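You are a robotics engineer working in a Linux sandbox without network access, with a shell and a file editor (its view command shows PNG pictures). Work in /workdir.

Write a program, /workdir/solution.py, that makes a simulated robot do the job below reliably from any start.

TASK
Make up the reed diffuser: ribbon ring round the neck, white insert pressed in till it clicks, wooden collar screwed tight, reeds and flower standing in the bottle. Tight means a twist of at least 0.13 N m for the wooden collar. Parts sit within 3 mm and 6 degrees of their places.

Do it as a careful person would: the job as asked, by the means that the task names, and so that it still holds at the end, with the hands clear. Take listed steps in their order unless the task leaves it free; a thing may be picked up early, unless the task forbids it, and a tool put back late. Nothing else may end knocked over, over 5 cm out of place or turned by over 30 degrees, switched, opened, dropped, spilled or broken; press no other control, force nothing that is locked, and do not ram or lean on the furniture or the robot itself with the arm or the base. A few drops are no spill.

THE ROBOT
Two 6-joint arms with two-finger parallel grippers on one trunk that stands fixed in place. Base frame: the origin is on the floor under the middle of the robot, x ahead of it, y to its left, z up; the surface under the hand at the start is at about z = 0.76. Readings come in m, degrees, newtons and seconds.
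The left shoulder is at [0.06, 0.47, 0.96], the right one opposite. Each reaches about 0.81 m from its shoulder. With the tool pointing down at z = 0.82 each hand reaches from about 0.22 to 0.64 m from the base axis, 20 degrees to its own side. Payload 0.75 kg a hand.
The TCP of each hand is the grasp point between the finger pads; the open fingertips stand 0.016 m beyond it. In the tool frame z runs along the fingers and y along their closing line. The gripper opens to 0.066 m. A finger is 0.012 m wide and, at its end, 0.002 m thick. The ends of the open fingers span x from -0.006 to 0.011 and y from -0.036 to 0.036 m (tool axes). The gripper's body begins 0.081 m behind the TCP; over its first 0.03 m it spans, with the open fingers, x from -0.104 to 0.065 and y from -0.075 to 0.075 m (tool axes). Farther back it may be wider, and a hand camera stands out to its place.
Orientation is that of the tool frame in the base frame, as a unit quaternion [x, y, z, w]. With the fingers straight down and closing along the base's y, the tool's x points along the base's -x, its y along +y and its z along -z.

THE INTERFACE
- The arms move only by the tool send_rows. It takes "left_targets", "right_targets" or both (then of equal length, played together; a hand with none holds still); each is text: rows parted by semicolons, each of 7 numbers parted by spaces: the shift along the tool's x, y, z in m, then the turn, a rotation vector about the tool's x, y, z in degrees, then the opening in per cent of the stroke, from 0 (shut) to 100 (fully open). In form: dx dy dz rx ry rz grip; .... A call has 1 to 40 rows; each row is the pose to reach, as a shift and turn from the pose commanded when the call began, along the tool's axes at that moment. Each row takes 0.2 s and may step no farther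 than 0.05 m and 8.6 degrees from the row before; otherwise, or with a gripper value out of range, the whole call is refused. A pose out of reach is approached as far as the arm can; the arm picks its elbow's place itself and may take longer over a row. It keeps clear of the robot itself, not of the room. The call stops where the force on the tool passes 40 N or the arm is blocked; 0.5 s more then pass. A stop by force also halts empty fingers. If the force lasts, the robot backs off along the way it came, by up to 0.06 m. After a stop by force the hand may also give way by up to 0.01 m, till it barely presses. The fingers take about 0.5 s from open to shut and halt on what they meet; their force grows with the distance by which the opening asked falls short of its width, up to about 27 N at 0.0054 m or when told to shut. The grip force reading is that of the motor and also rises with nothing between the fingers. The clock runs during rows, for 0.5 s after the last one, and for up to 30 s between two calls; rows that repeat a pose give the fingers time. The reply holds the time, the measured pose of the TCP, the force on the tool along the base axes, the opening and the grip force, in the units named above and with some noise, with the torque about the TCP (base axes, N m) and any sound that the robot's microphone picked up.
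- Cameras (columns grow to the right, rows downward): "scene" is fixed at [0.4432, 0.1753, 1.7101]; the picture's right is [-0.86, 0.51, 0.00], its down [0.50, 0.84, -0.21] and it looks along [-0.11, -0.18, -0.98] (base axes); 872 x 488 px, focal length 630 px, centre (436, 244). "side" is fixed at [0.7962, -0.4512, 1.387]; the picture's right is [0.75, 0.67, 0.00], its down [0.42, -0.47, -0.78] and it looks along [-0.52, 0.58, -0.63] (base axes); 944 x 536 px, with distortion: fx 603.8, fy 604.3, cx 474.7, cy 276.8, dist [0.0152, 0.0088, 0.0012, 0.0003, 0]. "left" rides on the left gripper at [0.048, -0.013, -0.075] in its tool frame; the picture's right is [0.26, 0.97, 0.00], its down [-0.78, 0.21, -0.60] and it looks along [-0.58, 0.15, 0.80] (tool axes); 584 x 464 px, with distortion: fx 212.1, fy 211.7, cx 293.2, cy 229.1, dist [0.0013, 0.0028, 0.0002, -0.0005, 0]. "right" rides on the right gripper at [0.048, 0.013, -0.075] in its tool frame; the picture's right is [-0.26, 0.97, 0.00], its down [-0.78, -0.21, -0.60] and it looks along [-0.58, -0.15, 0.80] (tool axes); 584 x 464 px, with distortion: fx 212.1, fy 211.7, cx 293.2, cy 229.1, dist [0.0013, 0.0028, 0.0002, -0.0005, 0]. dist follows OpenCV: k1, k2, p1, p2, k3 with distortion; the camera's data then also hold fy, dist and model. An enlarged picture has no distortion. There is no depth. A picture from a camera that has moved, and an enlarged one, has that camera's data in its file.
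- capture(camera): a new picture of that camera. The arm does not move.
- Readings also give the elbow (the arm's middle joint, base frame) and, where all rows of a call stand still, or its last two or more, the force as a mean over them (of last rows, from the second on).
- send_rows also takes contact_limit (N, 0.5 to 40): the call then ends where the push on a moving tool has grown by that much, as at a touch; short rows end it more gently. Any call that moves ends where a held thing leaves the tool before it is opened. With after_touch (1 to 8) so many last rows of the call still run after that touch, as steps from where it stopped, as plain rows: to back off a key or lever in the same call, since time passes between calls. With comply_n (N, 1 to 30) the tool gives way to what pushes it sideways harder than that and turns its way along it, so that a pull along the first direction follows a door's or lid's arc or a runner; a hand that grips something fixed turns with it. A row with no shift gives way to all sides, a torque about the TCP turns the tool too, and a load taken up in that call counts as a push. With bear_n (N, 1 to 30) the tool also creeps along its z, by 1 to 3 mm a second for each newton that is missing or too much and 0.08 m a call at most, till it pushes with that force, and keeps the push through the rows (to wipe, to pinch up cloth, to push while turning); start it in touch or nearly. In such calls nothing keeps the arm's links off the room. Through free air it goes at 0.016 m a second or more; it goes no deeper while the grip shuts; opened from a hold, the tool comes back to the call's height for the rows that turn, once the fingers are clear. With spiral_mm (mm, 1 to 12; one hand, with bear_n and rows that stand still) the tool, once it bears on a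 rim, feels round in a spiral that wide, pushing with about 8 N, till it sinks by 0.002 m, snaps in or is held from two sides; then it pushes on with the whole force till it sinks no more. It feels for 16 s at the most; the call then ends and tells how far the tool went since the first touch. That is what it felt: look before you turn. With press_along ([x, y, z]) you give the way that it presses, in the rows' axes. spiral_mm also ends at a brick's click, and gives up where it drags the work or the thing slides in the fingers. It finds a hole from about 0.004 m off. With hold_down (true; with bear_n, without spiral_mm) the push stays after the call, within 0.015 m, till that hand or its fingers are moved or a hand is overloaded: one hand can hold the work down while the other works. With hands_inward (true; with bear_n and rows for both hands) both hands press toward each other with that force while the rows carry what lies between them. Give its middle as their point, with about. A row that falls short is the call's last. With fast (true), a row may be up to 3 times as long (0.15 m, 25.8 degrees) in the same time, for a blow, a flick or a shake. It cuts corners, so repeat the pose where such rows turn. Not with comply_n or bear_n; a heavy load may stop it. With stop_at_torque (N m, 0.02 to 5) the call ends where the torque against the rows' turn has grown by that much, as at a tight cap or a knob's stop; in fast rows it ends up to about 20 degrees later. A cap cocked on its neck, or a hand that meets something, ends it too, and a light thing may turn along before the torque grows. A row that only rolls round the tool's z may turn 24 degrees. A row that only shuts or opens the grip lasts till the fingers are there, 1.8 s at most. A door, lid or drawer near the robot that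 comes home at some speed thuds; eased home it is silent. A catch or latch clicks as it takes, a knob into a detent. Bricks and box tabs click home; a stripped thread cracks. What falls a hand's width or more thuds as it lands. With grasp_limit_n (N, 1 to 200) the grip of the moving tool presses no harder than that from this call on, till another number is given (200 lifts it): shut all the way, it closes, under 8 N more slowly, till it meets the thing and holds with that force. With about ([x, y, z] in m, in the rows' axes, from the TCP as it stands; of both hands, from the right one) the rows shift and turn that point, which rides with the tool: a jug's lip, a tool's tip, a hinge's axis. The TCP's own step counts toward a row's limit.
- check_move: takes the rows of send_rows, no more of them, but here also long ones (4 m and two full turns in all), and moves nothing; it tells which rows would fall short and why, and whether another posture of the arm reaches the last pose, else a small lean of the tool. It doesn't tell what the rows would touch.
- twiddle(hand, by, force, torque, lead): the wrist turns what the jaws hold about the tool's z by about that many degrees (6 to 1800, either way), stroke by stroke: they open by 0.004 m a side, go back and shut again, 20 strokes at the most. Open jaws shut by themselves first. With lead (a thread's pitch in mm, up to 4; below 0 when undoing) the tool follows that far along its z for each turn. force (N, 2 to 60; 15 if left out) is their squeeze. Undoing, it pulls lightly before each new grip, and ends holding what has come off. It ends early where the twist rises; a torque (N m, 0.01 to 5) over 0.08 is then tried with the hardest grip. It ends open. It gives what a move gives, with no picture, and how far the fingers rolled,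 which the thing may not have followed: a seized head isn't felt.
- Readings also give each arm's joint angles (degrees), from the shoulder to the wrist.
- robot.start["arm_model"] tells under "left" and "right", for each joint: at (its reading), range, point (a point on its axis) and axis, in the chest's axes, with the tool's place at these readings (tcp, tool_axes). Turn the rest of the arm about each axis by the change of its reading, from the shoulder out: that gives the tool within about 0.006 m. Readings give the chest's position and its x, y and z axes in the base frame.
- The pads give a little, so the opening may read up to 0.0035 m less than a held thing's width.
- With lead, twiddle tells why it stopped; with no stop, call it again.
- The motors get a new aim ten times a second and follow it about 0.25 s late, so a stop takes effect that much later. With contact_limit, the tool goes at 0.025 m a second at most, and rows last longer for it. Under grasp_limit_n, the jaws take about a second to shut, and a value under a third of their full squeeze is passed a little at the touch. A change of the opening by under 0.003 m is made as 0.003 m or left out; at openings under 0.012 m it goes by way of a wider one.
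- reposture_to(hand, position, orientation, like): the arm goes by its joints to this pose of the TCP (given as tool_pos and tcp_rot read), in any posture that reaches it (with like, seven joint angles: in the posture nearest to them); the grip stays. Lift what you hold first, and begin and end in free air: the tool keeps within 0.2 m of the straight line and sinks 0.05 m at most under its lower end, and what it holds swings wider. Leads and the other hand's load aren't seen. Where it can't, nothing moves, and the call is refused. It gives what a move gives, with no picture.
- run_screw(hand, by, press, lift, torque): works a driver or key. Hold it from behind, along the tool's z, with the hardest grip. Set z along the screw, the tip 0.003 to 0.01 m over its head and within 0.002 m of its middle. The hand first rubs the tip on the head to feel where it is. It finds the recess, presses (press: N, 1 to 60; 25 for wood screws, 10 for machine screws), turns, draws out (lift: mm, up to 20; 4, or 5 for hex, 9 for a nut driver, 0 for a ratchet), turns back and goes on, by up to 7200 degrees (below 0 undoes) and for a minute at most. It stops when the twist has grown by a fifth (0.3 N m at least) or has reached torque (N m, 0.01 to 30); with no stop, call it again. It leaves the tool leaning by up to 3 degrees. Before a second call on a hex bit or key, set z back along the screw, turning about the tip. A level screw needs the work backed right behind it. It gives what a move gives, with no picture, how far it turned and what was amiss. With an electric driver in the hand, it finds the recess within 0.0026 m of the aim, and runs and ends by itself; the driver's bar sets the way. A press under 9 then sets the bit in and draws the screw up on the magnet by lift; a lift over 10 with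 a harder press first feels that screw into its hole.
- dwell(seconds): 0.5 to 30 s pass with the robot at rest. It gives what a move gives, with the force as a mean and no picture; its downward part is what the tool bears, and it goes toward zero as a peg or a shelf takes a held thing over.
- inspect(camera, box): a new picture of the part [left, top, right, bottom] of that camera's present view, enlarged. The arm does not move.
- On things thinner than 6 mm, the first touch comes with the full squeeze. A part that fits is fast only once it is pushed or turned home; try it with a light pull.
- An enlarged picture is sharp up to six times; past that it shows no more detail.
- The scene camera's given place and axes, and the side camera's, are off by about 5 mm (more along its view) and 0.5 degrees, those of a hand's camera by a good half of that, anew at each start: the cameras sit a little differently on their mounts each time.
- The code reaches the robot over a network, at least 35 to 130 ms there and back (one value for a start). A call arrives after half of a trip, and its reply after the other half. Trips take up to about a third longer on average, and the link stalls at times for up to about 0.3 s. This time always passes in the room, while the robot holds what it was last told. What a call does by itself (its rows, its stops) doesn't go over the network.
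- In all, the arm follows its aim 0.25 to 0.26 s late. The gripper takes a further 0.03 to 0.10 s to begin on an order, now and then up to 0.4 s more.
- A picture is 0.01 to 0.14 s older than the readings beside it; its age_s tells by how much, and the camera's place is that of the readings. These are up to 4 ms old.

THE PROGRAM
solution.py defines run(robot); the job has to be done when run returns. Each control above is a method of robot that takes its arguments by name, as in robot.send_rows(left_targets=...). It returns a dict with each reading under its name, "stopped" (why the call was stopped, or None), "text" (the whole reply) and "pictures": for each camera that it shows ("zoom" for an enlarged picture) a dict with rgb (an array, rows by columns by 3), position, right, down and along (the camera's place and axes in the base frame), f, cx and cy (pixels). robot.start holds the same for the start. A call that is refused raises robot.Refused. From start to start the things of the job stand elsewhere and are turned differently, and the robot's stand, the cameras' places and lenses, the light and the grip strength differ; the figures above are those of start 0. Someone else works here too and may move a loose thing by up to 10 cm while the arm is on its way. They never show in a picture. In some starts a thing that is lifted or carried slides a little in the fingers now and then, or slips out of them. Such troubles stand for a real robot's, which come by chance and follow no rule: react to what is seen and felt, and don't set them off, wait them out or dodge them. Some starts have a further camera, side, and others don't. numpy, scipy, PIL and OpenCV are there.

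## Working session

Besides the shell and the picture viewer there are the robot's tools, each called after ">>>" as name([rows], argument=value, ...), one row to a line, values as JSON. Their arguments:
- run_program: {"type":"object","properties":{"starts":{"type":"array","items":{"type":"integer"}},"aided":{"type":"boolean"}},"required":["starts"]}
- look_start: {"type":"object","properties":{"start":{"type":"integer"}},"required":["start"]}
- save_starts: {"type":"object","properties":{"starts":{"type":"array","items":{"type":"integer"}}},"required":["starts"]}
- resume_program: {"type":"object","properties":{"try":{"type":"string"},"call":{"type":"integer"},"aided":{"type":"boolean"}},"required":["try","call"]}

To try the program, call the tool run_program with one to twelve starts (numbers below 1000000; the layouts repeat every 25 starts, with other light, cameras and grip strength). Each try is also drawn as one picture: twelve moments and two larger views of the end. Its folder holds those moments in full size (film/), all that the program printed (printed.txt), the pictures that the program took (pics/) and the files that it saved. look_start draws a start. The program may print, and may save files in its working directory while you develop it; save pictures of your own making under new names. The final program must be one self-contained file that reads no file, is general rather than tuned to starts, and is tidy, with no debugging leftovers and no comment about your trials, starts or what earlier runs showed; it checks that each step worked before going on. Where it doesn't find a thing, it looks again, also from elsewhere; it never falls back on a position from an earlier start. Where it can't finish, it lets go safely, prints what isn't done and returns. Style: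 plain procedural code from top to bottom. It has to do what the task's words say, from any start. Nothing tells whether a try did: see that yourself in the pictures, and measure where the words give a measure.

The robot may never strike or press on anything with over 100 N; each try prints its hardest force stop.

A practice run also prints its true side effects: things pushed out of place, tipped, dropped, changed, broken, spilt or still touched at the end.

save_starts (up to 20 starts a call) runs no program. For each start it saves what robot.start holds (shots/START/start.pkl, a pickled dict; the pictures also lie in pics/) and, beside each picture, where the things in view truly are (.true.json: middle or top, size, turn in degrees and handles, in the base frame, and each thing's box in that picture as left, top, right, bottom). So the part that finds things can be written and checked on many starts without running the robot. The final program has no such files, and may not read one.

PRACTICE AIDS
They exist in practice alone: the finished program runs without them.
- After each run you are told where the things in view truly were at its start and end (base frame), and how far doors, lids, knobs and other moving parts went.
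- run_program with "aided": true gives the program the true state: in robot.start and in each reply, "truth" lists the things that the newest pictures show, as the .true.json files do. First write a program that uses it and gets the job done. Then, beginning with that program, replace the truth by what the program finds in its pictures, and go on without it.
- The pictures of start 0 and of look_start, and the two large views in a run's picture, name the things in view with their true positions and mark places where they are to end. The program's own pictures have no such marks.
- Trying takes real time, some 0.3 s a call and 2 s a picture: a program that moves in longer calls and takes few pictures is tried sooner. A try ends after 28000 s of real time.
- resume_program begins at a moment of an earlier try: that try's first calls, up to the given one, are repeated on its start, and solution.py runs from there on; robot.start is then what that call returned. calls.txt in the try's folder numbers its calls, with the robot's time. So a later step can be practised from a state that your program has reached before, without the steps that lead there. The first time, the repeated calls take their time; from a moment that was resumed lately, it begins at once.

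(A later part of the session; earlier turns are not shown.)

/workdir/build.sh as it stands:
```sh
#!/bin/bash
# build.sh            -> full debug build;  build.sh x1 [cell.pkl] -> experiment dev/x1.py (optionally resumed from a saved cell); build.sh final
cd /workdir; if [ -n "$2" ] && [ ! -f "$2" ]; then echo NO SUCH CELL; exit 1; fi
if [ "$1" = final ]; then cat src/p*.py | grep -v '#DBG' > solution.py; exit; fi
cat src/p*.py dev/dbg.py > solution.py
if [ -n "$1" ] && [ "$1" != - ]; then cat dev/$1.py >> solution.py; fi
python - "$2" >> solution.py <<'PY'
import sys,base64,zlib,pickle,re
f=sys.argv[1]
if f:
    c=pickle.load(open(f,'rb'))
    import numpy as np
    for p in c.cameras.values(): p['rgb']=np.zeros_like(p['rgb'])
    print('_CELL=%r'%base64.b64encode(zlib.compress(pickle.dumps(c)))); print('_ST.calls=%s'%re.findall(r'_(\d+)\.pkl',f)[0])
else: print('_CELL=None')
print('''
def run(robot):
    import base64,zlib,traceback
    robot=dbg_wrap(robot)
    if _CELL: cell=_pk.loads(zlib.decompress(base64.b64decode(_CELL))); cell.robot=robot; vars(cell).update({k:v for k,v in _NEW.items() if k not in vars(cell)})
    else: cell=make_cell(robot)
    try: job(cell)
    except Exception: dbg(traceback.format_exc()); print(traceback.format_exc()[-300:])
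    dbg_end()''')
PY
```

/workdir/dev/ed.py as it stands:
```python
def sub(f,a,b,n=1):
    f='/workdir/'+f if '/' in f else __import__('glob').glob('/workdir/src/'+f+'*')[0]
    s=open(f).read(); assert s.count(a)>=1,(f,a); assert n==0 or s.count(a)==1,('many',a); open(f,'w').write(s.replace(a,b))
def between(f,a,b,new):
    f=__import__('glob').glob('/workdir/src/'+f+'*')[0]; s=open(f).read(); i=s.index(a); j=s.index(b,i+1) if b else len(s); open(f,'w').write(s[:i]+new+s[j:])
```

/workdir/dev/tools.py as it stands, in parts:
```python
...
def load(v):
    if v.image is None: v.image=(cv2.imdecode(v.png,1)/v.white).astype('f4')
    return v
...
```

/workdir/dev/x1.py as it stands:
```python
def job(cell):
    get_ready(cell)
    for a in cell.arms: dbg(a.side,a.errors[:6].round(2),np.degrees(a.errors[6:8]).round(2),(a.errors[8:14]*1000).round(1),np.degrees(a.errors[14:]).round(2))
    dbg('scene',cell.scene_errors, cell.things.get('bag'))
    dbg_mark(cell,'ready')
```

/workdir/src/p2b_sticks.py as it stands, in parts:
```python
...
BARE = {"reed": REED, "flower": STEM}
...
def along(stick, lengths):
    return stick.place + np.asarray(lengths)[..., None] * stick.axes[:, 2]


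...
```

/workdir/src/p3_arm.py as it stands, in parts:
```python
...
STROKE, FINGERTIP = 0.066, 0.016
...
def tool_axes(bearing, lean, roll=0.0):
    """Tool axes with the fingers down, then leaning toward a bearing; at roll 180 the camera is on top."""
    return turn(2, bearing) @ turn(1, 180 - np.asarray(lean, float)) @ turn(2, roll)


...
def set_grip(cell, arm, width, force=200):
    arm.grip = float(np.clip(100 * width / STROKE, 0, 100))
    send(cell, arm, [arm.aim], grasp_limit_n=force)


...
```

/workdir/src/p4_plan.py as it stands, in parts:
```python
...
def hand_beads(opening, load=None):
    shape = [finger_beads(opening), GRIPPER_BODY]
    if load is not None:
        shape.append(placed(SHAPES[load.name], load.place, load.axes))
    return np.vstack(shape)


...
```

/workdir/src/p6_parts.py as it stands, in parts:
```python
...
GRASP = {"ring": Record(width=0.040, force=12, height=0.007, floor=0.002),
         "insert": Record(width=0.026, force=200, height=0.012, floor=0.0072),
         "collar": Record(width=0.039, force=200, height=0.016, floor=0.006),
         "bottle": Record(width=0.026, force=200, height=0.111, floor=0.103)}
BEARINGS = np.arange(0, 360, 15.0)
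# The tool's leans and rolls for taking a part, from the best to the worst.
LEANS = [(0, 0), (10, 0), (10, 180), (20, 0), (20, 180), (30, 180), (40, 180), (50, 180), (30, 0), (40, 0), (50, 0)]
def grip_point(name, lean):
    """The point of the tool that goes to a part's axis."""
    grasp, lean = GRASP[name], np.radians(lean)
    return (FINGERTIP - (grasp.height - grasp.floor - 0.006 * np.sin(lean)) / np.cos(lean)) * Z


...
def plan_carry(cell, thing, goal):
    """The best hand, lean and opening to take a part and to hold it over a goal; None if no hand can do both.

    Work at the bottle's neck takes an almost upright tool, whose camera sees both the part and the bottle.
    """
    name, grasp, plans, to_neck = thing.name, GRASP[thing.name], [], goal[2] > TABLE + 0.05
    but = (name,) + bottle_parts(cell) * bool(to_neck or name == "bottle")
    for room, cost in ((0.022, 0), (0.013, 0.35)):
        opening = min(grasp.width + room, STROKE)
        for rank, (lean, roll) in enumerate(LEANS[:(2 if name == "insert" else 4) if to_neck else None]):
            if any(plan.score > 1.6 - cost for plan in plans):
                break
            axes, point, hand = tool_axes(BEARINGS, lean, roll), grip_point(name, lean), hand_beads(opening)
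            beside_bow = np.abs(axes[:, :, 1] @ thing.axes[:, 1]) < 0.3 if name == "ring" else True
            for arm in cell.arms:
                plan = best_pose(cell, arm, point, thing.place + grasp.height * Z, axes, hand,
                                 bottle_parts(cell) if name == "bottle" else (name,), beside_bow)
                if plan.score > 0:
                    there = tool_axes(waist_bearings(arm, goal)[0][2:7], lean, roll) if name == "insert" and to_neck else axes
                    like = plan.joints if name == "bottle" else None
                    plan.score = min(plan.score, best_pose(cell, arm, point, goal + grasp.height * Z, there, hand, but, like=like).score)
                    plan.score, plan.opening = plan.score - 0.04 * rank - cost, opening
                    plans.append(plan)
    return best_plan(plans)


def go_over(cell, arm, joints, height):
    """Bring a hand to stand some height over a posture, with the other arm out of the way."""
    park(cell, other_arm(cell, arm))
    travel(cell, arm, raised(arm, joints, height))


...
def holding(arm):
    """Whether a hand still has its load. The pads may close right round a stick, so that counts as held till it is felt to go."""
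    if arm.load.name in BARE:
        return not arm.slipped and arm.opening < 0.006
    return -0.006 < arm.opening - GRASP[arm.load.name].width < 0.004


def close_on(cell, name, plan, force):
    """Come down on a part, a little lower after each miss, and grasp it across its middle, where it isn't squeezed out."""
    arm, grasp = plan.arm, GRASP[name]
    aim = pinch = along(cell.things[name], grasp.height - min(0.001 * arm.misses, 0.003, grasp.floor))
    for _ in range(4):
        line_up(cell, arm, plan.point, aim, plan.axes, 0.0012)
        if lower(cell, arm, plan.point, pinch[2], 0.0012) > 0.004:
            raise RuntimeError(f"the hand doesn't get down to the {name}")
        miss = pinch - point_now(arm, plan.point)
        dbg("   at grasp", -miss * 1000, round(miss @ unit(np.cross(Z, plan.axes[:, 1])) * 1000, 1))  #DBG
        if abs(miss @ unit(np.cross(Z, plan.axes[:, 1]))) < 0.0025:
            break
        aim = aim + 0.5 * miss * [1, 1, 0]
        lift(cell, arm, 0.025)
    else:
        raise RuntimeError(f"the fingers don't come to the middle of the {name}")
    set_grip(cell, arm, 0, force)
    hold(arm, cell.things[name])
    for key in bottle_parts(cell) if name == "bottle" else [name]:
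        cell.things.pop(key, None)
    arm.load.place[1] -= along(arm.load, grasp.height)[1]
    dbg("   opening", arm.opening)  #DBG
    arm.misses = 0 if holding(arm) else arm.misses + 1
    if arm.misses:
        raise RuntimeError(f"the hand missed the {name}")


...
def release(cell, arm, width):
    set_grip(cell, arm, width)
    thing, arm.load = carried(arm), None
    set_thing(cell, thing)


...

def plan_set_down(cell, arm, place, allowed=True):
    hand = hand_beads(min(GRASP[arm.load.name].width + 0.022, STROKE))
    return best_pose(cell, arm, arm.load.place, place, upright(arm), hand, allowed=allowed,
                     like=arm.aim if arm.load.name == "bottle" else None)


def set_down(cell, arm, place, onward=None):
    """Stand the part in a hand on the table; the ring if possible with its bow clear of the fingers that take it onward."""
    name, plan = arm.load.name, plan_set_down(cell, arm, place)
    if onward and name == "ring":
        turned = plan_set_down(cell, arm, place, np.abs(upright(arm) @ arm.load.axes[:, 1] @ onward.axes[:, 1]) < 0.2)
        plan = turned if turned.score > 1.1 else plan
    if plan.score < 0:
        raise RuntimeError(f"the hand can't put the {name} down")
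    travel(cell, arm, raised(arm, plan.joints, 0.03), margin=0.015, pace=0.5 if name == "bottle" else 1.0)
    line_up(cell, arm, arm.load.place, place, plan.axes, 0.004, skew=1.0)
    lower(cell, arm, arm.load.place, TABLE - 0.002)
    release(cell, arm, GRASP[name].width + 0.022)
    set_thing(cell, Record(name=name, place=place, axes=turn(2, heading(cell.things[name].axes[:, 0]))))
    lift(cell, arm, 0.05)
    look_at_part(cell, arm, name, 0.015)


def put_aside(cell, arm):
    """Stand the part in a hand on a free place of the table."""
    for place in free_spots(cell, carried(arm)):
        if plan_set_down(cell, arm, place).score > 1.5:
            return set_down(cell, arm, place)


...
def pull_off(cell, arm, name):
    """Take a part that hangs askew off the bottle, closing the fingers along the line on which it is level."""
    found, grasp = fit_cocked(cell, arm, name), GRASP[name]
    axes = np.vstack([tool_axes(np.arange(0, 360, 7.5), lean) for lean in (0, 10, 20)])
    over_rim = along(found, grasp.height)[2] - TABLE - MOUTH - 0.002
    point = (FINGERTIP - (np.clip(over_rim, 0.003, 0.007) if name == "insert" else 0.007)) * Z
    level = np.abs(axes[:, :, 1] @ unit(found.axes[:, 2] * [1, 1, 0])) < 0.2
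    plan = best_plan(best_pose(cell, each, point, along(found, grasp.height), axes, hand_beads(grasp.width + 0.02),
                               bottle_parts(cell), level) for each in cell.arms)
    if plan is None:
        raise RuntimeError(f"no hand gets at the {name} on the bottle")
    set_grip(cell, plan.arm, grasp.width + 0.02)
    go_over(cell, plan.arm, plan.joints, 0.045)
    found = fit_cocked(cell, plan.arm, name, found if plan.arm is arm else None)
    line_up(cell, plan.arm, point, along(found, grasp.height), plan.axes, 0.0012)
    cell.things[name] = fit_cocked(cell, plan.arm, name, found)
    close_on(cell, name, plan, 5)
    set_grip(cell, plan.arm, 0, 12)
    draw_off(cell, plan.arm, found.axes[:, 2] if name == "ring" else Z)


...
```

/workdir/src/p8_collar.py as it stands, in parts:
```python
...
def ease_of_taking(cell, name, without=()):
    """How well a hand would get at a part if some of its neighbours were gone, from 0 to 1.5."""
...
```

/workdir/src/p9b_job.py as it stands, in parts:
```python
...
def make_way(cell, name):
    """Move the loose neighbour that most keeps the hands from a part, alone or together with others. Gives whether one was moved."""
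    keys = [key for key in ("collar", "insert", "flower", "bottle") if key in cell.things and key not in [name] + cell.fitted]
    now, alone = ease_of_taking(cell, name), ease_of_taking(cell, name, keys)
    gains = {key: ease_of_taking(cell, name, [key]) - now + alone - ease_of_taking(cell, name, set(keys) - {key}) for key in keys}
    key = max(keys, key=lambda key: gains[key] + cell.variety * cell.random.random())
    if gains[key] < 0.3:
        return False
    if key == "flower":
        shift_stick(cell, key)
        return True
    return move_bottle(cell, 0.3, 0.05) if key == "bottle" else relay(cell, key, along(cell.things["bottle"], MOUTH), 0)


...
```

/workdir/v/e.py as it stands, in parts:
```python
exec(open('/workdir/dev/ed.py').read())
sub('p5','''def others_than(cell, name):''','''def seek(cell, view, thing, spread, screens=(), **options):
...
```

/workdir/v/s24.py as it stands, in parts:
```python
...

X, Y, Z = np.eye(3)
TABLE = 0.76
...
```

```bash
cd /workdir; cat src/p8*; cat v/t32.py; sed -n 1,200p dev/plansim.py
```

```text
# ---------------------------------------------------------------- the collar

HOLD_POINT, SCREW_HEIGHT = 0.005 * Z, 0.126
# Side grasps on the bottle's body, with the camera on top: the tool's lean, and the height of the grasp.
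HOLDS = [(70, 0.081), (65, 0.070), (60, 0.058), (55, 0.046)]


def hold_plans(cell, arm, place):
    """The ways in which an arm can hold a bottle that stands at a place, best first.

    The hand comes down short of the bottle and goes in from the side, so that no finger lands on the ring's bow.
    """
    lean, height, bearing = np.array([grasp + (bearing,) for grasp in HOLDS for bearing in np.arange(0, 360, 6)]).T
    axes, hand, short = tool_axes(bearing, lean, 180), hand_beads(STROKE), 0.01 * Z - 0.04 * turn(2, bearing)[..., 0]
    joints, before = [joints_for(arm, place + height[:, None] * Z + shift - axes @ HOLD_POINT, axes) for shift in (0, short)]
    avoid = obstacles(cell, arm, bottle_parts(cell), other=False)
    bottle = placed(np.vstack([SHAPES["bottle"], beads(line(0.1 * Z, 0.122 * Z, 3), 0.021)]), place, np.eye(3))
    merit = np.minimum(np.minimum(range_left(joints), range_left(before)) / 6, 1)
    for postures in [joints] + [before + rise * RAISE for rise in (0, 3, 6, 9)]:
        able = merit > 0
        room, own = [clearance(arm, postures[able], hand, shape, table=False) for shape in (avoid, bottle)]
        merit[able] = np.min([merit[able], (room - 0.004) / 0.016, (own - 0.001) / 0.004], axis=0)
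    return [Record(arm=arm, axes=axes[k], height=height[k], joints=joints[k], before=before[k], short=short[k], merit=merit[k])
            for k in np.argsort(0.1 * np.nan_to_num(awkwardness(joints)) - merit) if merit[k] > 0]


def plan_screwing(cell, place):
    """How one hand can turn the collar of a bottle at a place while the other holds it; None if they can't."""
    hand, best = hand_beads(0.049), None
    for arm in cell.arms:
        axes = tool_axes(BEARINGS, 0)
        joints, merit = merits(cell, arm, 0 * Z, place + SCREW_HEIGHT * Z, axes, hand, bottle_parts(cell))
        order = np.argsort(joints[:, 5] * arm.mirror[5])
        joints, merit, axes = joints[order], merit[order], axes[order]
        for holder in hold_plans(cell, other_arm(cell, arm), place)[:24] if merit.max() > 0 else ():
            centres, radii = arm_beads(holder.arm, holder.joints[None], hand_beads(0.047))
            gaps = clearance(arm, joints - 0.4 * RAISE, hand, np.c_[centres[0], radii], table=False)
            both = np.minimum(merit, (gaps - 0.001) / 0.006)
            for steps in (4, 6, 8):
                windows = np.lib.stride_tricks.sliding_window_view(both, steps + 1).min(axis=1)
                k = np.argmax(windows)
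                score = min(windows[k], holder.merit)
                if score > 0 and (best is None or score + 0.02 * steps > best.score):
                    best = Record(arm=arm, holder=holder, joints=joints[k], axes=axes[k], stroke=15 * steps, score=score + 0.02 * steps)
    return best


def low_way_is_clear(cell, carry, place):
    """Whether the bottle can be carried straight to a place, just above the table."""
    shift = place - cell.things["bottle"].place
    way = placed(SHAPES["bottle"], cell.things["bottle"].place + 0.03 * Z, np.eye(3))[None] + line(0 * shift, shift, 12)[3:, None] @ np.eye(3, 4)
    way, avoid = way.reshape(-1, 1, 4), obstacles(cell, carry.arm, bottle_parts(cell), other=False)
    return np.min(norm(way[..., :3] - avoid[:, :3]) - way[..., 3] - avoid[:, 3]) > 0.012


def ease_of_taking(cell, name, without=()):
    """How well a hand would get at a part if some of its neighbours were gone, from 0 to 1.5."""
    things, gone = cell.things, {*without, *cell.fitted * ("bottle" in without)} - {name}
    cell.things = {key: thing for key, thing in things.items() if key not in gone}
    plan = plan_carry(cell, things[name], things[name].place)
    cell.things = things
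    return min(plan.score, 1.5) if plan else 0


def move_bottle(cell, least, distance=0.0):
    """Carry the bottle by its neck to a place that suits the screwing better than least, and leaves room at the other parts.

    Gives whether there is such a place.
    """
    bottle, options, easiest = cell.things["bottle"], [], 0
    for place in free_spots(cell, bottle):
        there = norm(place - bottle.place) > distance and plan_screwing(cell, place)
        carry = there and there.score > least and plan_carry(cell, bottle, place)
        if carry and low_way_is_clear(cell, carry, place):
            set_thing(cell, Record(name="bottle", place=place, axes=bottle.axes))
            names = [name for name in HOLE if name in cell.things and name not in cell.fitted]
            ease = min((ease_of_taking(cell, name) or 0.6 * ease_of_taking(cell, name, names + ["flower"]) for name in names), default=1.5)
            set_thing(cell, bottle)
            options.append((min(there.score, 0.9) + min(carry.score, 1.5) + ease - 2 * norm(place - bottle.place), len(options), carry, place))
            easiest = max(easiest, ease)
            if len(options) >= (8 if easiest > 1.2 else 30):
                break
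    if options:
        _, _, carry, place = max(options)
        dbg("   moving the bottle", np.round(place - bottle.place, 3))  #DBG
        take(cell, "bottle", carry)
        set_down(cell, carry.arm, place)
        dbg_true("bottle")  #DBG
    return bool(options)


def place_bottle(cell, least=0.5):
    """Move the bottle if it stands where one hand can't well hold it while the other turns the collar."""
    here = plan_screwing(cell, cell.things["bottle"].place)
    dbg("place", here and round(here.score, 2))  #DBG
    if here is None and not move_bottle(cell, 0):
        raise RuntimeError("there is no place to hold the bottle")
    if here and here.score < least:
        move_bottle(cell, here.score + 0.15)


def hold_bottle(cell, holder):
    """Take hold of the bottle's body from the side."""
    arm, bottle = holder.arm, cell.things["bottle"]
    set_grip(cell, arm, STROKE)
    go_over(cell, arm, holder.before, 0.14 - holder.height)
    collar = Record(name="collar", place=cell.things["collar"].place + 0.005 * Z, axes=np.eye(3))
    found = seek(cell, look(cell, arm, along(collar, 0.012), 0.05), collar, 0.008, slack=(0.006,) * 3, lean=1.0)
    dbg("   side view", round(found.match, 2), np.round((found.place - cell.things["collar"].place) * 1000, 1))  #DBG
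    if found.match < 0.45 or norm((found.place - bottle.place)[:2]) > 0.012:
        raise RuntimeError("the bottle isn't where it was")
    place = np.r_[found.place[:2], TABLE + holder.height]
    line_up(cell, arm, HOLD_POINT, place + holder.short, holder.axes, 0.003, skew=1.0)
    if lower(cell, arm, HOLD_POINT, (place + holder.short)[2], 0.003) > 0.008:
        raise RuntimeError("the hand doesn't get down to the bottle")
    advance(cell, arm, HOLD_POINT, place + 0.003 * Z, holder.axes)
    set_grip(cell, arm, 0)
    dbg("   hold", arm.opening, np.round((point_now(arm, HOLD_POINT) - place) * 1000, 1), round(tool_pose(arm)[1][2, 1] * 57.3, 1))  #DBG
    if not 0.042 < arm.opening < 0.051:
        raise RuntimeError("the hand missed the bottle")


def roll(cell, arm, degrees, step=15):
    """Turn the tool about its z with the last joint alone. Gives the twist against that, in N m."""
    goal = arm.aim + np.eye(6)[5] * degrees * arm.mirror[5]
    reply = send(cell, arm, list(line(arm.aim, goal, int(abs(degrees) / step + 1.99))[1:]))
    if reply["stopped"]:
        raise RuntimeError(f"the {arm.side} hand was {reply['stopped']}")
    return reply[arm.side + "_wrist_torque"][2]


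def turn_till_tight(cell, arm, stroke_angle):
    """Turn the collar stroke by stroke, till the twist rises well over what is asked for, and does so again in a new grip."""
    twists, stalled = [0.04] * 3, False
    for _ in range(1200 // stroke_angle):
        set_grip(cell, arm, 0)
        if abs(arm.opening - GRASP["collar"].width + 0.001) > 0.004:
            raise RuntimeError("the hand missed the collar")
        turned, firm, rise = 0, 0, twists[-1] - 0.04
        while turned < stroke_angle:
            step = 3 if rise > 0.06 or firm else 10
            twists.append(roll(cell, arm, step))
            rise = twists[-1] - min(np.median(twists), 0.12)
            turned, firm = turned + step, firm + step if rise > 0.16 else max(firm - step, 0)
            if rise > 0.21 or firm >= 15:
                break
        cell.screwed += turned
        dbg("   stroke", cell.screwed, np.round(twists[-6:], 2), arm.opening, np.round(tool_pose(arm)[0] * 1000, 1))  #DBG
        stalled, again = rise > 0.21 or firm >= 15, stalled and turned <= 30
        if stalled:
            roll(cell, arm, -1.5)
        if stalled and again:
            if cell.screwed < 500:
                raise RuntimeError("the collar sticks before it is down")
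            return
        set_grip(cell, arm, 0.049)
        roll(cell, arm, 1.5 * stalled - turned, 22)
    raise RuntimeError("the collar doesn't get tight")


def screw_collar(cell):
    """Hold the bottle with one hand and screw the collar tight with the other."""
    plan = plan_screwing(cell, cell.things["bottle"].place)
    if plan is None:
        raise RuntimeError("the hands can't both get at the bottle")
    arm, holder = plan.arm, plan.holder.arm
    dbg("screw", arm.side, np.round(plan.joints), plan.stroke, round(plan.score, 2), plan.holder.height, np.round(plan.holder.joints))  #DBG
    hold_bottle(cell, plan.holder)
    set_grip(cell, arm, 0.054)
    travel(cell, arm, raised(arm, plan.joints, 0.05), margin=0.015)
    base = along(cell.things["bottle"], SEAT["collar"])
    view = look(cell, arm, base + 0.012 * Z, 0.05)
    guesses = spot(view, "collar", table_grid(base[:2] - 0.06, base[:2] + 0.06), base[2])
    found = guesses and refit(cell, view, guesses[0], reach=0.003, slack=(0.004, 0.004, 0.002), lean=2.0)
    if not found or found.match < 0.45 or norm(found.place - base) > 0.015:
        raise RuntimeError("the collar doesn't show on the bottle")
    dbg_compare(found)  #DBG
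    line_up(cell, arm, 0 * Z, np.r_[found.place[:2], TABLE + SCREW_HEIGHT], plan.axes, 0.001, skew=1.0)
    if lower(cell, arm, 0 * Z, TABLE + SCREW_HEIGHT) > 0.005:
        raise RuntimeError("the hand doesn't get down to the collar")
    shift_joints(cell, arm, 0.7 * RAISE)  # Too little to lift the hand, but it keeps it from sinking.
    turn_till_tight(cell, arm, plan.stroke)
    set_thing(cell, Record(name="bottle", place=np.r_[tool_pose(arm)[0][:2], TABLE], axes=np.eye(3)))
    set_grip(cell, arm, 0.052)
    lift(cell, arm, 0.05)
    park(cell, arm)
    set_grip(cell, holder, STROKE)
    lift(cell, holder, 0.165 - plan.holder.height)
    park(cell, holder)
    dbg_true("collar", "bottle")  #DBG
import sys; sys.argv=sys.argv[:1]
exec(open('/workdir/dev/plansim.py').read())
cell=truth_cell(21); cell.back=backdrop(21,cell); cell.robot=Record(Refused=KeyboardInterrupt)
cell.cloth=cv2.blur(level_masks(cell.back,table_grid(),TABLE).cloth,(9,9))
for a in cell.arms: put(a,a.joints)
for place in ((0.413,-0.155),(0.486,-0.078)):
    set_thing(cell,Record(name='bottle',place=np.r_[place,TABLE],axes=np.eye(3)))
    keys=['collar','insert','flower','bottle']
    print(place,'now',ease_of_taking(cell,'ring'),'alone',ease_of_taking(cell,'ring',keys),{k:(round(ease_of_taking(cell,'ring',[k]),2),round(ease_of_taking(cell,'ring',set(keys)-{k}),2)) for k in keys+['bag']},'no reeds',ease_of_taking(cell,'ring',[0,1,2]),'no reeds+keys',ease_of_taking(cell,'ring',[0,1,2]+keys))
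    print([ (n,ease_of_taking(cell,n)) for n in ('insert','collar')])
thing=cell.things['ring']; g=GRASP['ring']
for arm in cell.arms:
  for lean,roll in LEANS+[(60,180)]:
    ax=tool_axes(BEARINGS,lean,roll)
    j,m=merits(cell,arm,grip_point('ring',lean),thing.place+g.height*Z,ax,hand_beads(g.width+0.013),('ring','bottle','flower'))
    r=(range_left(j)>0); b=np.abs(ax[:,:,1]@thing.axes[:,1])<0.3
    if r.any(): print(arm.side,lean,roll,BEARINGS[r].astype(int),np.round(m[r],1),'bow ok:',BEARINGS[r&b].astype(int))
# offline planning harness: python dev/plansim.py first last  (seed -> layout seed%25)
import os; os.environ['OMP_NUM_THREADS']=os.environ['OPENBLAS_NUM_THREADS']='1'
exec(open('/workdir/dev/tools.py').read())
import time, traceback
cv2.setNumThreads(1)
for n in 'dbg_true dbg_compare dbg_stick dbg_trouble dbg_where dbg_look dbg_fit'.split(): globals()[n]=lambda *a:None
LOG=[]
def paint(im,v,B,val,grow=0):
    for p,b in zip(project(v,B[:,:3]),B): cv2.circle(im,tuple(np.round(p).astype(int)),int((b[3]+grow)*v.focal[0]/norm(b[:3]-v.eye)+1),val,-1)
def backdrop(s,cell):
    if s>=20:
        f=sorted(glob.glob('/workdir/runs/084_start%d/pics/*_scene.png'%s))[1]; v=rawview(loadpic(f))
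    else:
        d=[d for d in sorted(glob.glob('/workdir/runs/0[67]*_start*'),reverse=True) if int(d.split('start')[1])%25==s and glob.glob(d+'/cell_s1_*')][0]
        v=load([v for v in views(d.split('/')[-1]) if v.cam=='scene'][0])
    m=np.zeros(v.image.shape[:2],'u1')
    paint(m,v,thing_beads([t for k,t in cell.things.items() if k!='bag'])[:-1],255,0.018)
    v.image=cv2.inpaint(np.clip(v.image*170,0,255).astype('u1'),m,9,cv2.INPAINT_TELEA).astype('f4')/170
    v.image=np.where(m[...,None]>0,cv2.GaussianBlur(v.image,(0,0),5),v.image)
    return v
def look(cell,*a):
    v=Record(**vars(cell.back)); v.image=v.image.copy()
    paint(v.image,v,thing_beads([t for k,t in cell.things.items() if k!='bag'])[:-1],(0.4,0.2,0.1)); return v
def put(arm,q): arm.aim=arm.joints=np.array(q,float); arm.read_place,arm.read_axes=links(arm,arm.joints)[2:]
def send(cell,arm,path,**o):
    put(arm,path[-1]); arm.opening=arm.grip/100*STROKE; return {'stopped':None}
def anchor(cell,arm): arm.adrift=False
def holding(arm): return True
def look_at_part(*a,**k): pass
_adv=advance
def advance(cell,arm,*a): LOG.append("slant"); _adv(cell,arm,*a)
look_at_stick=measure_load=draw_reed=look_at_part
def search(cell,names):
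    for a in cell.arms: park(cell,a)
    for n in names:
        if n in BARE and n in cell.things:
            t=cell.things[n]; d=unit(t.axes[:,2]*[1,1,0]); p=np.r_[t.place[:2],TABLE+0.002]; cell.things[n]=stick_at(n,p,p+0.2*d+0.017*Z*(n=='flower'))
    return []
def mover(cell,name):
    if name in cell.move and name in cell.things:
        cell.move.remove(name); t=cell.things[name]; rest=thing_beads([o for k,o in cell.things.items() if k!=name and k not in cell.fitted and not (name=='block' and isinstance(k,int))])
        for _ in range(200):
            p=t.place+turn(2,cell.rng.uniform(0,360))[:,0]*cell.rng.uniform(0.04,0.1); n=Record(**{**vars(t),'place':p}); B=thing_beads([n])[:-1]
            if (norm(B[:,None,:2]-rest[:,:2])-B[:,3:]-rest[:,3]).min()>0.012 and sample(cell.cloth,((B[:,:2]-table_grid()[0,0,:2])[:,::-1]/GRID)).min()>0.8 and max(norm((p-a.shoulder)[:2]) for a in cell.arms[:1]+cell.arms[1:])<0.95 and p[0]<0.58 and abs(p[1])<0.32:
                set_thing(cell,n); LOG.append('(%s>%.2f,%.2f)'%(name,*p[:2])); return
_take,_ts,_ld=take,take_stick,lay_down
def take(cell,name,plan): LOG.append('T%s%s%d:%.1f'%(name[:2],plan.arm.side[0].upper(),angle_between(plan.axes[:,2],-Z)+.5,plan.score)); _take(cell,name,plan)
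def take_stick(cell,plan): LOG.append('T%s%s:%.1f'%(str(plan.key)[:2],plan.arm.side[0].upper(),plan.score)); _ts(cell,plan)
def done(cell,arm,name):
    arm.load=None; cell.fitted.append(name); set_thing(cell,cell.things['bottle']); set_grip(cell,arm,0.05)
def slip_over_neck(cell,arm,h):
    p=plan_over_neck(cell,arm,upright(arm),STROKE); go_over(cell,arm,p.joints,0.055); done(cell,arm,arm.load.name)
def set_into_bore(cell,arm):
    p=plan_tilt(cell,arm); go_over(cell,arm,p.joints,0.055); done(cell,arm,'insert')
def sits_on_neck(*a): return True
def press_insert(cell):
    place_bottle(cell,0)
    top=along(cell.things['insert'],0.0127)
    p=best_plan(best_pose(cell, arm, FINGERTIP*Z, top, tool_axes(BEARINGS, l), hand_beads(0.017), bottle_parts(cell),cost=0.1*l) for arm in cell.arms for l in (0,4,8))
    if p is None: raise RuntimeError('no press')
    LOG.append('P%d:%.1f'%(angle_between(p.axes[:,2],-Z)+.5,p.score)); go_over(cell,p.arm,p.joints,0.045)
def screw_collar(cell):
    p=plan_screwing(cell,cell.things['bottle'].place)
    if p is None: raise RuntimeError('no screw')
    LOG.append('S%.1f'%p.score); h=p.holder; set_grip(cell,h.arm,STROKE); go_over(cell,h.arm,h.before,0.14-h.height); put(h.arm,h.joints); set_grip(cell,h.arm,0.047)
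    set_grip(cell,p.arm,0.054); travel(cell,p.arm,raised(p.arm,p.joints,0.05),margin=0.015); park(cell,p.arm); set_grip(cell,h.arm,STROKE); lift(cell,h.arm,0.165-h.height); park(cell,h.arm)
def stand_in_bottle(cell,arm):
    name,watcher,hole=arm.load.name,other_arm(cell,arm),along(cell.things['bottle'],IN_HOLE); plan=plan_entry(cell,arm,arm.load)
    if plan.score<0: raise RuntimeError('no entry')
    park(cell,watcher); set_grip(cell,watcher,STROKE); travel(cell,arm,landing(arm,plan.joints,arm.load.place,TABLE+OVER_STICKS+0.02))
    centres,radii=arm_beads(arm,plan.joints+np.array([[-9],[0],[10]])*RAISE,hand_beads(0.01))
    for q in vantages(cell,watcher,line(hole,hole+0.22*Z,12),beads(centres.reshape(-1,3),np.tile(radii,3))): travel(cell,watcher,q,margin=0.04)
    done(cell,arm,'reeds' if name=='reed' else name); park(cell,watcher)
def simulate(seed,upto=99):
    cell=truth_cell(seed%25); cell.back=backdrop(seed%25,cell); cell.robot=Record(Refused=KeyboardInterrupt); rng=cell.rng=np.random.default_rng(seed); LOG.clear()
    cell.cloth=cv2.blur(level_masks(cell.back,table_grid(),TABLE).cloth,(9,9))
    off=np.r_[rng.normal(0,0.003,2),0]
    for t in cell.things.values(): t.place=t.place+off
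    for a in cell.arms: put(a,a.joints)
    cell.move=list(rng.choice(['bottle','ring','insert','collar','flower','block'],2,replace=False,p=[.3,.15,.2,.15,.15,.05])); when=rng.choice([1,1,1,2,3,4,8])
    for k,(t,f,*a) in enumerate(STEPS):
        if k==0: continue
        if k>upto: return cell
        if k==when: mover(cell,'bottle')
        mover(cell,{2:'ring',3:'insert',6:'collar',8:'block',9:'flower'}.get(k))
        if not persist(cell,globals()[f.__name__],*a): LOG.append('FAILED '+t); break
    return cell
if __name__=='__main__' and len(sys.argv)>1:
    _print=print
    def print(s):
        if not LOG or LOG[-1]!='['+s[9:-1]+']': LOG.append('['+s[9:-1]+']')
    for seed in (range(int(sys.argv[1]),int(sys.argv[2])) if sys.argv[1]!='-' else map(int,sys.argv[2:])):
        t=time.process_time()
        try: simulate(seed)
        except Exception: LOG.append('CRASH '+traceback.format_exc()[-600:])
        _print(seed,'%ds'%(time.process_time()-t),' '.join(LOG),flush=True)
```

```bash
cd /workdir; grep -n "^def \|^[A-Z_]* =" src/p9a*; sed -n '/^def shift_stick/,/^def [a-z_]*(/p' src/p9a*; sed -n '/^def lay_down/,/^def [a-z_]*(/p' src/p9a*; sed -n '/^def make_arm/,/^def [a-z_]*(/p' src/p3*; grep -n "_NEW" -A3 dev/dbg.py | head -20
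```

```text
10:FROM_THE_SIDE = [(70, 180), (55, 180), (85, 180), (40, 180)]
11:FROM_ABOVE = [(90, 180), (90, 0), (80, 180), (80, 0), (105, 180), (105, 0), (120, 180), (120, 0)]
14:def gripped_at(load):
18:def plan_entry(cell, arm, load):
34:def plan_stick(cell, key, grips=HIGH_GRIPS):
57:def fit_block(cell, view, rise):
65:def look_at_stick(cell, arm, key):
89:def block_stays(cell, arm):
103:def draw_reed(cell, arm):
116:def take_stick(cell, plan):
147:def vantages(cell, arm, points, avoid):
180:def watch_stick(cell, arm, lengths, reach):
201:def measure_stick(cell, arm, postures, reach):
217:def right_in_hole(cell, arm, hole, lean):
234:def aim_stick(cell, arm, plan, postures, target):
252:def sink_stick(cell, arm, postures, hole):
262:def views_from(cell, arm, postures, place):
273:def head_stays_up(cell, arm, postures):
293:def let_stick_go(cell, arm):
299:def stand_in_bottle(cell, arm):
334:def lay_down(cell, arm):
354:def shift_stick(cell, key):
363:def put_stick(cell, name):
def shift_stick(cell, key):
    """Move a stick that lies on the table to a free strip of it."""
    plan = plan_stick(cell, key, ANY_GRIPS)
    if plan is None:
        raise RuntimeError(f"no hand gets at the {key}")
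    take_stick(cell, plan)
    lay_down(cell, plan.arm)


def put_stick(cell, name):
def lay_down(cell, arm):
    """Lay the stick in a hand on a free strip of the table, if there is one."""
    spots, way, length = free_spots(cell, carried(arm)), arm.load.axes[:, 2], gripped_at(arm.load)
    axes, grip = tool_axes(BEARINGS, 0) @ swing(way, np.sign(way[0]) * X), along(arm.load, length)
    for place in spots:
        strips = place + (axes @ way)[:, None] * (np.linspace(0.02, 0.21, 5) - length)[:, None]
        free = norm(strips[:, :, None] - spots).min(axis=2).max(axis=1) < 0.018
        plan = free.any() and best_pose(cell, arm, grip, place + 0.022 * Z, axes, hand_beads(0.03), allowed=free)
        if plan and plan.score > 1.5:
            name = arm.load.name
            go_over(cell, arm, plan.joints, 0.05)
            line_up(cell, arm, grip, place + 0.022 * Z, plan.axes, 0.005, skew=3)
            lower(cell, arm, grip, TABLE + (0.02 if name == "flower" else 0.014), 0.003)
            set_grip(cell, arm, 0.02)
            cell.things[name], arm.load = carried(arm), None
            lift(cell, arm, 0.06)
            search(cell, [name])
            return


def shift_stick(cell, key):
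def make_arm(start, side):
    sign = 1 if side == "right" else -1
    arm = Record(side=side, mirror=np.array([sign, 1, 1, sign, 1, sign]), errors=NO_ERRORS.copy(),
                 shoulder=np.array([0.06, -0.47 * sign, 0.96]), grip=100.0, load=None, slipped=False, adrift=True,
                 tips=None, misses=0, mouths=[])
    take_readings(arm, start)
    eye, axes = camera_frame(start["pictures"][side])
    arm.mount = (eye - arm.read_place) @ arm.read_axes, arm.read_axes.T @ axes
    arm.aim = arm.joints
    return arm


def camera_frame(picture):
72:_NEW=dict(empty_holes=[],lean=0*Z,variety=0.0,cloth=np.ones((400,640),"f4"))
```

```bash
cd /workdir; python - <<'E'
exec(open('/workdir/dev/ed.py').read())
sub('p6','''BEARINGS = np.arange(0, 360, 15.0)
''','''# From place to place on the table, the ring may also be carried by its wall.
WALL_RADIUS, WALL_WIDTH = 0.0172, 0.0075
BEARINGS = np.arange(0, 360, 15.0)
''')
sub('p6','''    for room, cost in ((0.022, 0), (0.013, 0.35)):
        opening = min(grasp.width + room, STROKE)
''','''    ways = [(grasp.width, 0.022, 0, 0), (grasp.width, 0.013, 0, 0.35)]
    if name == "ring" and not to_neck:
        ways += [(WALL_WIDTH, 0.015, side, 0.45) for side in (1, -1)]
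    for width, room, side, cost in ways:
        opening = min(width + room, STROKE)
''')
sub('p6','''            axes, point, hand = tool_axes(BEARINGS, lean, roll), grip_point(name, lean), hand_beads(opening)
            beside_bow = np.abs(axes[:, :, 1] @ thing.axes[:, 1]) < 0.3 if name == "ring" else True
''','''            axes, point, hand = tool_axes(BEARINGS, lean, roll), grip_point(name, lean) + side * WALL_RADIUS * Y, hand_beads(opening)
            toward_bow = axes[:, :, 1] @ thing.axes[:, 1]
            beside_bow = name != "ring" or (side * toward_bow if side else np.abs(toward_bow)) < 0.3
''')
sub('p6','plan.score, plan.opening = plan.score - 0.04 * rank - cost, opening','plan.score, plan.opening, plan.width = plan.score - 0.04 * rank - cost, opening, width')
sub('p6','return -0.006 < arm.opening - GRASP[arm.load.name].width < 0.004','return -0.006 < arm.opening - arm.width < 0.004')
sub('p6','''    arm.load.place[1] -= along(arm.load, grasp.height)[1]
''','''    arm.load.place[1] += plan.point[1] - along(arm.load, grasp.height)[1]
    arm.width = plan.width
''')
sub('p6','hand = hand_beads(min(GRASP[arm.load.name].width + 0.022, STROKE))','hand = hand_beads(opening_to_let_go(arm))')
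sub('p6','release(cell, arm, GRASP[name].width + 0.022)','release(cell, arm, opening_to_let_go(arm))')
sub('p6','''def plan_set_down(cell''','''def opening_to_let_go(arm):
    return min(arm.width + (0.015 if arm.width == WALL_WIDTH else 0.022), STROKE)


def plan_set_down(cell''')
sub('p6','''    set_grip(cell, plan.arm, grasp.width + 0.02)
    go_over(cell, plan.arm, plan.joints, 0.045)''','''    plan.width = grasp.width
    set_grip(cell, plan.arm, grasp.width + 0.02)
    go_over(cell, plan.arm, plan.joints, 0.045)''')
sub('p6','''    if plan.score < 0:
        put_aside(cell, arm)''','''    if plan.score < 0 or arm.width == WALL_WIDTH:
        put_aside(cell, arm)''')
sub('p3','load=None, slipped=False, adrift=True,','load=None, width=0.0, slipped=False, adrift=True,')
E
grep -n "^X, Y\|^X\b\|Y, Z" src/p1*; sed -n '/^def hand_beads/,/^def [a-z_]*(/p' src/p*.py; sed -n '/^def set_grip/,/^def [a-z_]*(/p' src/p3*; sed -n '/^def plan_stick/,/^def [a-z_]*(/p;/^def take_stick/,/^def [a-z_]*(/p;/^def put_stick/,$p' src/p9a*; sed -n 1,13p src/p9a*; grep -n "reeds" src/p5*
```

```text
15:X, Z = np.eye(3)[[0, 2]]
def hand_beads(opening, load=None):
    shape = [finger_beads(opening), GRIPPER_BODY]
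    if load is not None:
        shape.append(placed(SHAPES[load.name], load.place, load.axes))
    return np.vstack(shape)


def arm_beads(arm, joints, hand):
def set_grip(cell, arm, width, force=200):
    arm.grip = float(np.clip(100 * width / STROKE, 0, 100))
    send(cell, arm, [arm.aim], grasp_limit_n=force)


def landing(arm, joints, point, height):
def plan_stick(cell, key, grips=HIGH_GRIPS):
    """The best hand and way to take a stick, from the side if it stands and from above if it lies; None if there is none."""
    stick, plans = cell.things[key], []
    lies = stick.axes[2, 2] < 0.7
    for order, length in enumerate(grips if lies else grips[:1]):
        place, opening = along(stick, length), 0.015 if lies else 0.026
        point = (FINGERTIP - min(0.012, place[2] - TABLE - 0.0005)) * Z
        for rank, (lean, roll) in enumerate(FROM_ABOVE if lies else FROM_THE_SIDE):
            axes = stick.axes @ tool_axes(np.arange(0, 360, 7.5), lean, roll)
            downward = (axes[:, 2, 2] < 0) & (np.abs(axes[:, 2, 1]) < (0.5 if stick.name == "flower" else 0.14))
            load = Record(place=point - length * stick.axes[:, 2] @ axes[0], axes=axes[0].T @ stick.axes)
            for arm in cell.arms:
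                plan = best_pose(cell, arm, point, place, axes, hand_beads(opening), (key,), downward | (not lies))
                if plan.score > 0 and grips is HIGH_GRIPS:
                    plan.score = min(plan.score, plan_entry(cell, arm, load).score)
                plan.score -= 0.05 * rank + 0.05 * order
                plan.key, plan.length, plan.opening = key, length, opening
                plans.append(plan)
        if any(plan.score > 1.4 for plan in plans):
            break
    return best_plan(plans)


def fit_block(cell, view, rise):
def take_stick(cell, plan):
    """Grasp a stick near its top, and lift it."""
    arm, key = plan.arm, plan.key
    dbg("take", key, arm.side, np.round(plan.joints), round(angle_between(plan.axes[:, 2], -Z)), round(plan.score, 2), plan.length)  #DBG
    set_grip(cell, arm, STROKE)
    go_over(cell, arm, plan.joints, 0.07)
    before = cell.things[key]
    look_at_stick(cell, arm, key)
    stick = cell.things[key]
    place, axes = along(stick, plan.length), swing(before.axes[:, 2], stick.axes[:, 2]) @ plan.axes
    roomy = merits(cell, arm, plan.point, place, axes[None], hand_beads(0.028), (key,))[1][0] > 0.2
    set_grip(cell, arm, 0.028 if roomy else plan.opening)
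    line_up(cell, arm, plan.point, place, axes, 0.0015)
    short = lower(cell, arm, plan.point, place[2], 0.001)
    dbg("   at stick", roomy, np.round((point_now(arm, plan.point) - place) @ axes * 1000, 1))  #DBG
    if short > 0.005:
        raise RuntimeError(f"the hand doesn't get down to the {stick.name}")
    set_grip(cell, arm, 0, 15)
    hold(arm, stick)
    arm.load.place[1] -= along(arm.load, plan.length)[1]
    arm.slipped = arm.opening < 0.0003
    dbg("   opening", arm.opening)  #DBG
    if not holding(arm):
        raise RuntimeError(f"the hand missed the {stick.name}")
    if key not in BARE:
        draw_reed(cell, arm)
        cell.things["block"].full.remove(key)
    del cell.things[key]
    (lift_clear if key in BARE else lift)(cell, arm, 0.06)


def vantages(cell, arm, points, avoid):
def put_stick(cell, name):
    """Stand a reed or the flower in the bottle. One that lies too near another thing is moved first."""
    for moved in (False, True):
        if holder_of(cell, name) is None:
            plan = best_plan([plan_stick(cell, key) for key, thing in cell.things.items() if thing.name == name])
            if name in cell.things and not moved and (plan is None or plan.score < 1.1):
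                shift_stick(cell, name)
            elif plan is None:
                raise RuntimeError(f"no hand can bring the {name} to the bottle")
            else:
                take_stick(cell, plan)
    stand_in_bottle(cell, holder_of(cell, name))


# ---------------------------------------------------------------- the reeds and the flower

# Heights of a stick's tip over the standing sticks, over the hole and in it, and of the fingers when they let go.
OVER_STICKS, OVER_HOLE, IN_HOLE, LET_GO = 0.210, 0.145, 0.122, 0.218
# How far from its tip a stick is held, from the best to the worst: for the bottle, and just to move it.
HIGH_GRIPS, ANY_GRIPS = (0.178, 0.184, 0.168), (0.178, 0.160, 0.140, 0.120, 0.100, 0.080)
# The tool's leans and rolls against a stick, from the best to the worst.
FROM_THE_SIDE = [(70, 180), (55, 180), (85, 180), (40, 180)]
FROM_ABOVE = [(90, 180), (90, 0), (80, 180), (80, 0), (105, 180), (105, 0), (120, 180), (120, 0)]


76:    return [thing for thing in list(cell.things.values()) + held if thing.name not in (name, "bag", "reed", "reeds", "flower")]
186:    """Put a thing on the map. The bottle takes along what is fitted to it, and the block the reeds in its holes."""
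332:                  variety=0.0, calibrated=False, clicked=False, screwed=0, reeds=set(), empty_holes=[], lean=0 * Z,
```

```bash
cd /workdir; python - <<'E'
exec(open('/workdir/dev/ed.py').read())
sub('p1','X, Z = np.eye(3)[[0, 2]]','X, Y, Z = np.eye(3)')
sub('p9b','''    now, alone = ease_of_taking(cell, name), ease_of_taking(cell, name, keys)
''','''    now = ease_of_taking(cell, name)
    if now == 0 and "reed" not in cell.things:
        keys += [key for key, thing in cell.things.items() if thing.name == "reed"]
    alone = ease_of_taking(cell, name, keys)
''')
sub('p9b','''    if key == "flower":
        shift_stick''','''    if cell.things[key].name in BARE:
        shift_stick''')
sub('p9a','''    """Move a stick that lies on the table to a free strip of it."""''','''    """Move a stick to a free strip of the table."""''')
sub('p9a','''raise RuntimeError(f"no hand gets at the {key}")''','''raise RuntimeError(f"no hand gets at the {cell.things[key].name}")''')
sub('build.sh','''if k not in vars(cell)})
''','''if k not in vars(cell)}); [vars(a).setdefault('width',GRASP[a.load.name].width if a.load and a.load.name in GRASP else 0.0) for a in cell.arms]
''')
E
grep -n "^BARE" src/*; grep -n "\bY\b" src/*.py | head; sed -n 180,215p src/p5*; ./build.sh x33; (timeout 280 python dev/plansim.py - 21 46 > v/ps_a.txt 2>&1 &  timeout 280 python dev/plansim.py - 20 22 23 24 > v/ps_b.txt 2>&1; wait); cat v/ps_a.txt v/ps_b.txt | cut -c1-900
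```

```text
src/p2b_sticks.py:6:BARE = {"reed": REED, "flower": STEM}
src/p1_base.py:15:X, Y, Z = np.eye(3)
src/p6_parts.py:83:            axes, point, hand = tool_axes(BEARINGS, lean, roll), grip_point(name, lean) + side * WALL_RADIUS * Y, hand_beads(opening)
    for thing, place in zip(things, values[len(spreads):].reshape(-1, 2) * 0.01):
        thing.place = np.r_[place, thing.place[2]]
    dbg_calibration(cell, misfit(values)[len(spreads):].reshape(-1, 3))  #DBG


def set_thing(cell, thing):
    """Put a thing on the map. The bottle takes along what is fitted to it, and the block the reeds in its holes."""
    cell.things[thing.name] = thing
    if thing.name == "bottle":
        for name in cell.fitted:
            cell.things[name] = Record(name=name, place=thing.place + SEAT[name] * Z, axes=np.eye(3))
    if thing.name == "block":
        for index, hole in enumerate(REED_HOLES):
            cell.things.pop(index, None)
            if index in thing.full:
                cell.things[index] = Record(name="reed", place=thing.place + thing.axes @ hole + 0.004 * Z, axes=np.eye(3))


def full_holes(cell, view, block):
    """The holes of the block in which a reed stands, or may stand unseen. From straight above, an empty one looks the same."""
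    full = []
    for index, hole in enumerate(REED_HOLES):
        a, b = block.place + block.axes @ hole + np.outer([0.05, REED], Z)
        points = line(a, b, 12)
        shown = ~behind(view.eye, points, view.screens) & in_view(view, project(view, points))
        tried = any(norm((a - empty)[:2]) < 0.015 for empty in cell.empty_holes)
        if not tried and (shown.mean() < 0.5 or trace(view, "reed", a, b, 0.003, 0.006).match > 0.3):
            full.append(index)
    return full


def locate_stick(cell, arm, view, name):
    """A stick that lies on the table, sought in a wide view and checked in an enlarged one; None if there is none."""
    for guess in spot_sticks(view, name, table_grid((0.1, -0.52), (0.8, 0.48))):
        found = refit_stick(look(cell, arm, along(guess, [0, STEM + HEAD]), 0.035), guess, 0.015)
        if found:
21 17s (bottle>0.48,-0.16) TboR0:1.9 TriL10:1.4 TriR20:1.3 TinL20:1.5 TinR0:1.8 P0:1.8 (collar>0.28,0.12) TcoR20:1.4 S0.6 T0L:1.9 T1L:1.9 T2L:1.9 TflL:1.8
46 17s (bottle>0.48,-0.11) TboR0:1.9 TriL10:1.4 TriR20:1.3 (insert>0.28,0.14) TinL0:2.0 TinR10:1.7 P0:1.8 TcoR0:1.8 S0.6 T0L:1.9 T1L:1.9 T2L:1.9 TflL:1.8
20 5s (bottle>0.45,-0.26) TboR0:2.0 TriR0:2.0 (insert>0.26,0.10) TinR10:1.9 P0:2.0 TcoR0:1.9 S1.0 T0R:1.9 T1R:1.9 T2R:1.9 TflR:1.8 slant
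22 4s (bottle>0.50,0.07) TboL10:1.9 TriL10:1.3 TinR0:1.9 TinL0:1.9 P0:1.9 (collar>0.30,0.13) TcoL0:1.9 S1.0 T2R:1.9 T0R:1.9 T1R:1.9 TflL:1.8
23 4s TriR0:1.8 (bottle>0.37,0.08) TinL10:2.0 P0:2.0 TboL0:2.0 (collar>0.44,-0.29) TcoR10:1.8 TcoL10:1.7 S1.0 T0R:1.9 T1R:1.9 T2R:1.9 TflR:1.8
24 4s TriL10:1.8 (insert>0.36,-0.20) TinR0:1.8 TinL0:1.8 P0:2.0 (collar>0.29,0.05) TcoL10:1.8 S0.6 T0L:1.9 T1L:1.9 T2L:1.9 TflR:1.8Traceback (most recent call last):
  File "<stdin>", line 14, in <module>
  File "<string>", line 2, in sub
IndexError: list index out of range
```

```bash
cd /workdir; python - <<'E'
s=open('build.sh').read()
s=s.replace("if k not in vars(cell)})\n","if k not in vars(cell)}); [vars(a).setdefault('width',GRASP[a.load.name].width if a.load and a.load.name in GRASP else 0.0) for a in cell.arms]\n")
open('build.sh','w').write(s)
E
cat dev/x33.py; ./build.sh x33; python -c "import ast;ast.parse(open('/workdir/solution.py').read())"
```

```text
def job(cell):
    for k,step in enumerate(STEPS[:5]):
        if k<getattr(cell,'stage',0): continue
        dbg('STEP',step[0]); cell.stage=k
        if k==3: recover(cell,False)
        if not persist(cell,*step[1:]):
            print('FAILED',step[0]); break
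        cell.stage=k+1; dbg_mark(cell,'s%d'%(k+1))
    let_go(cell)
```

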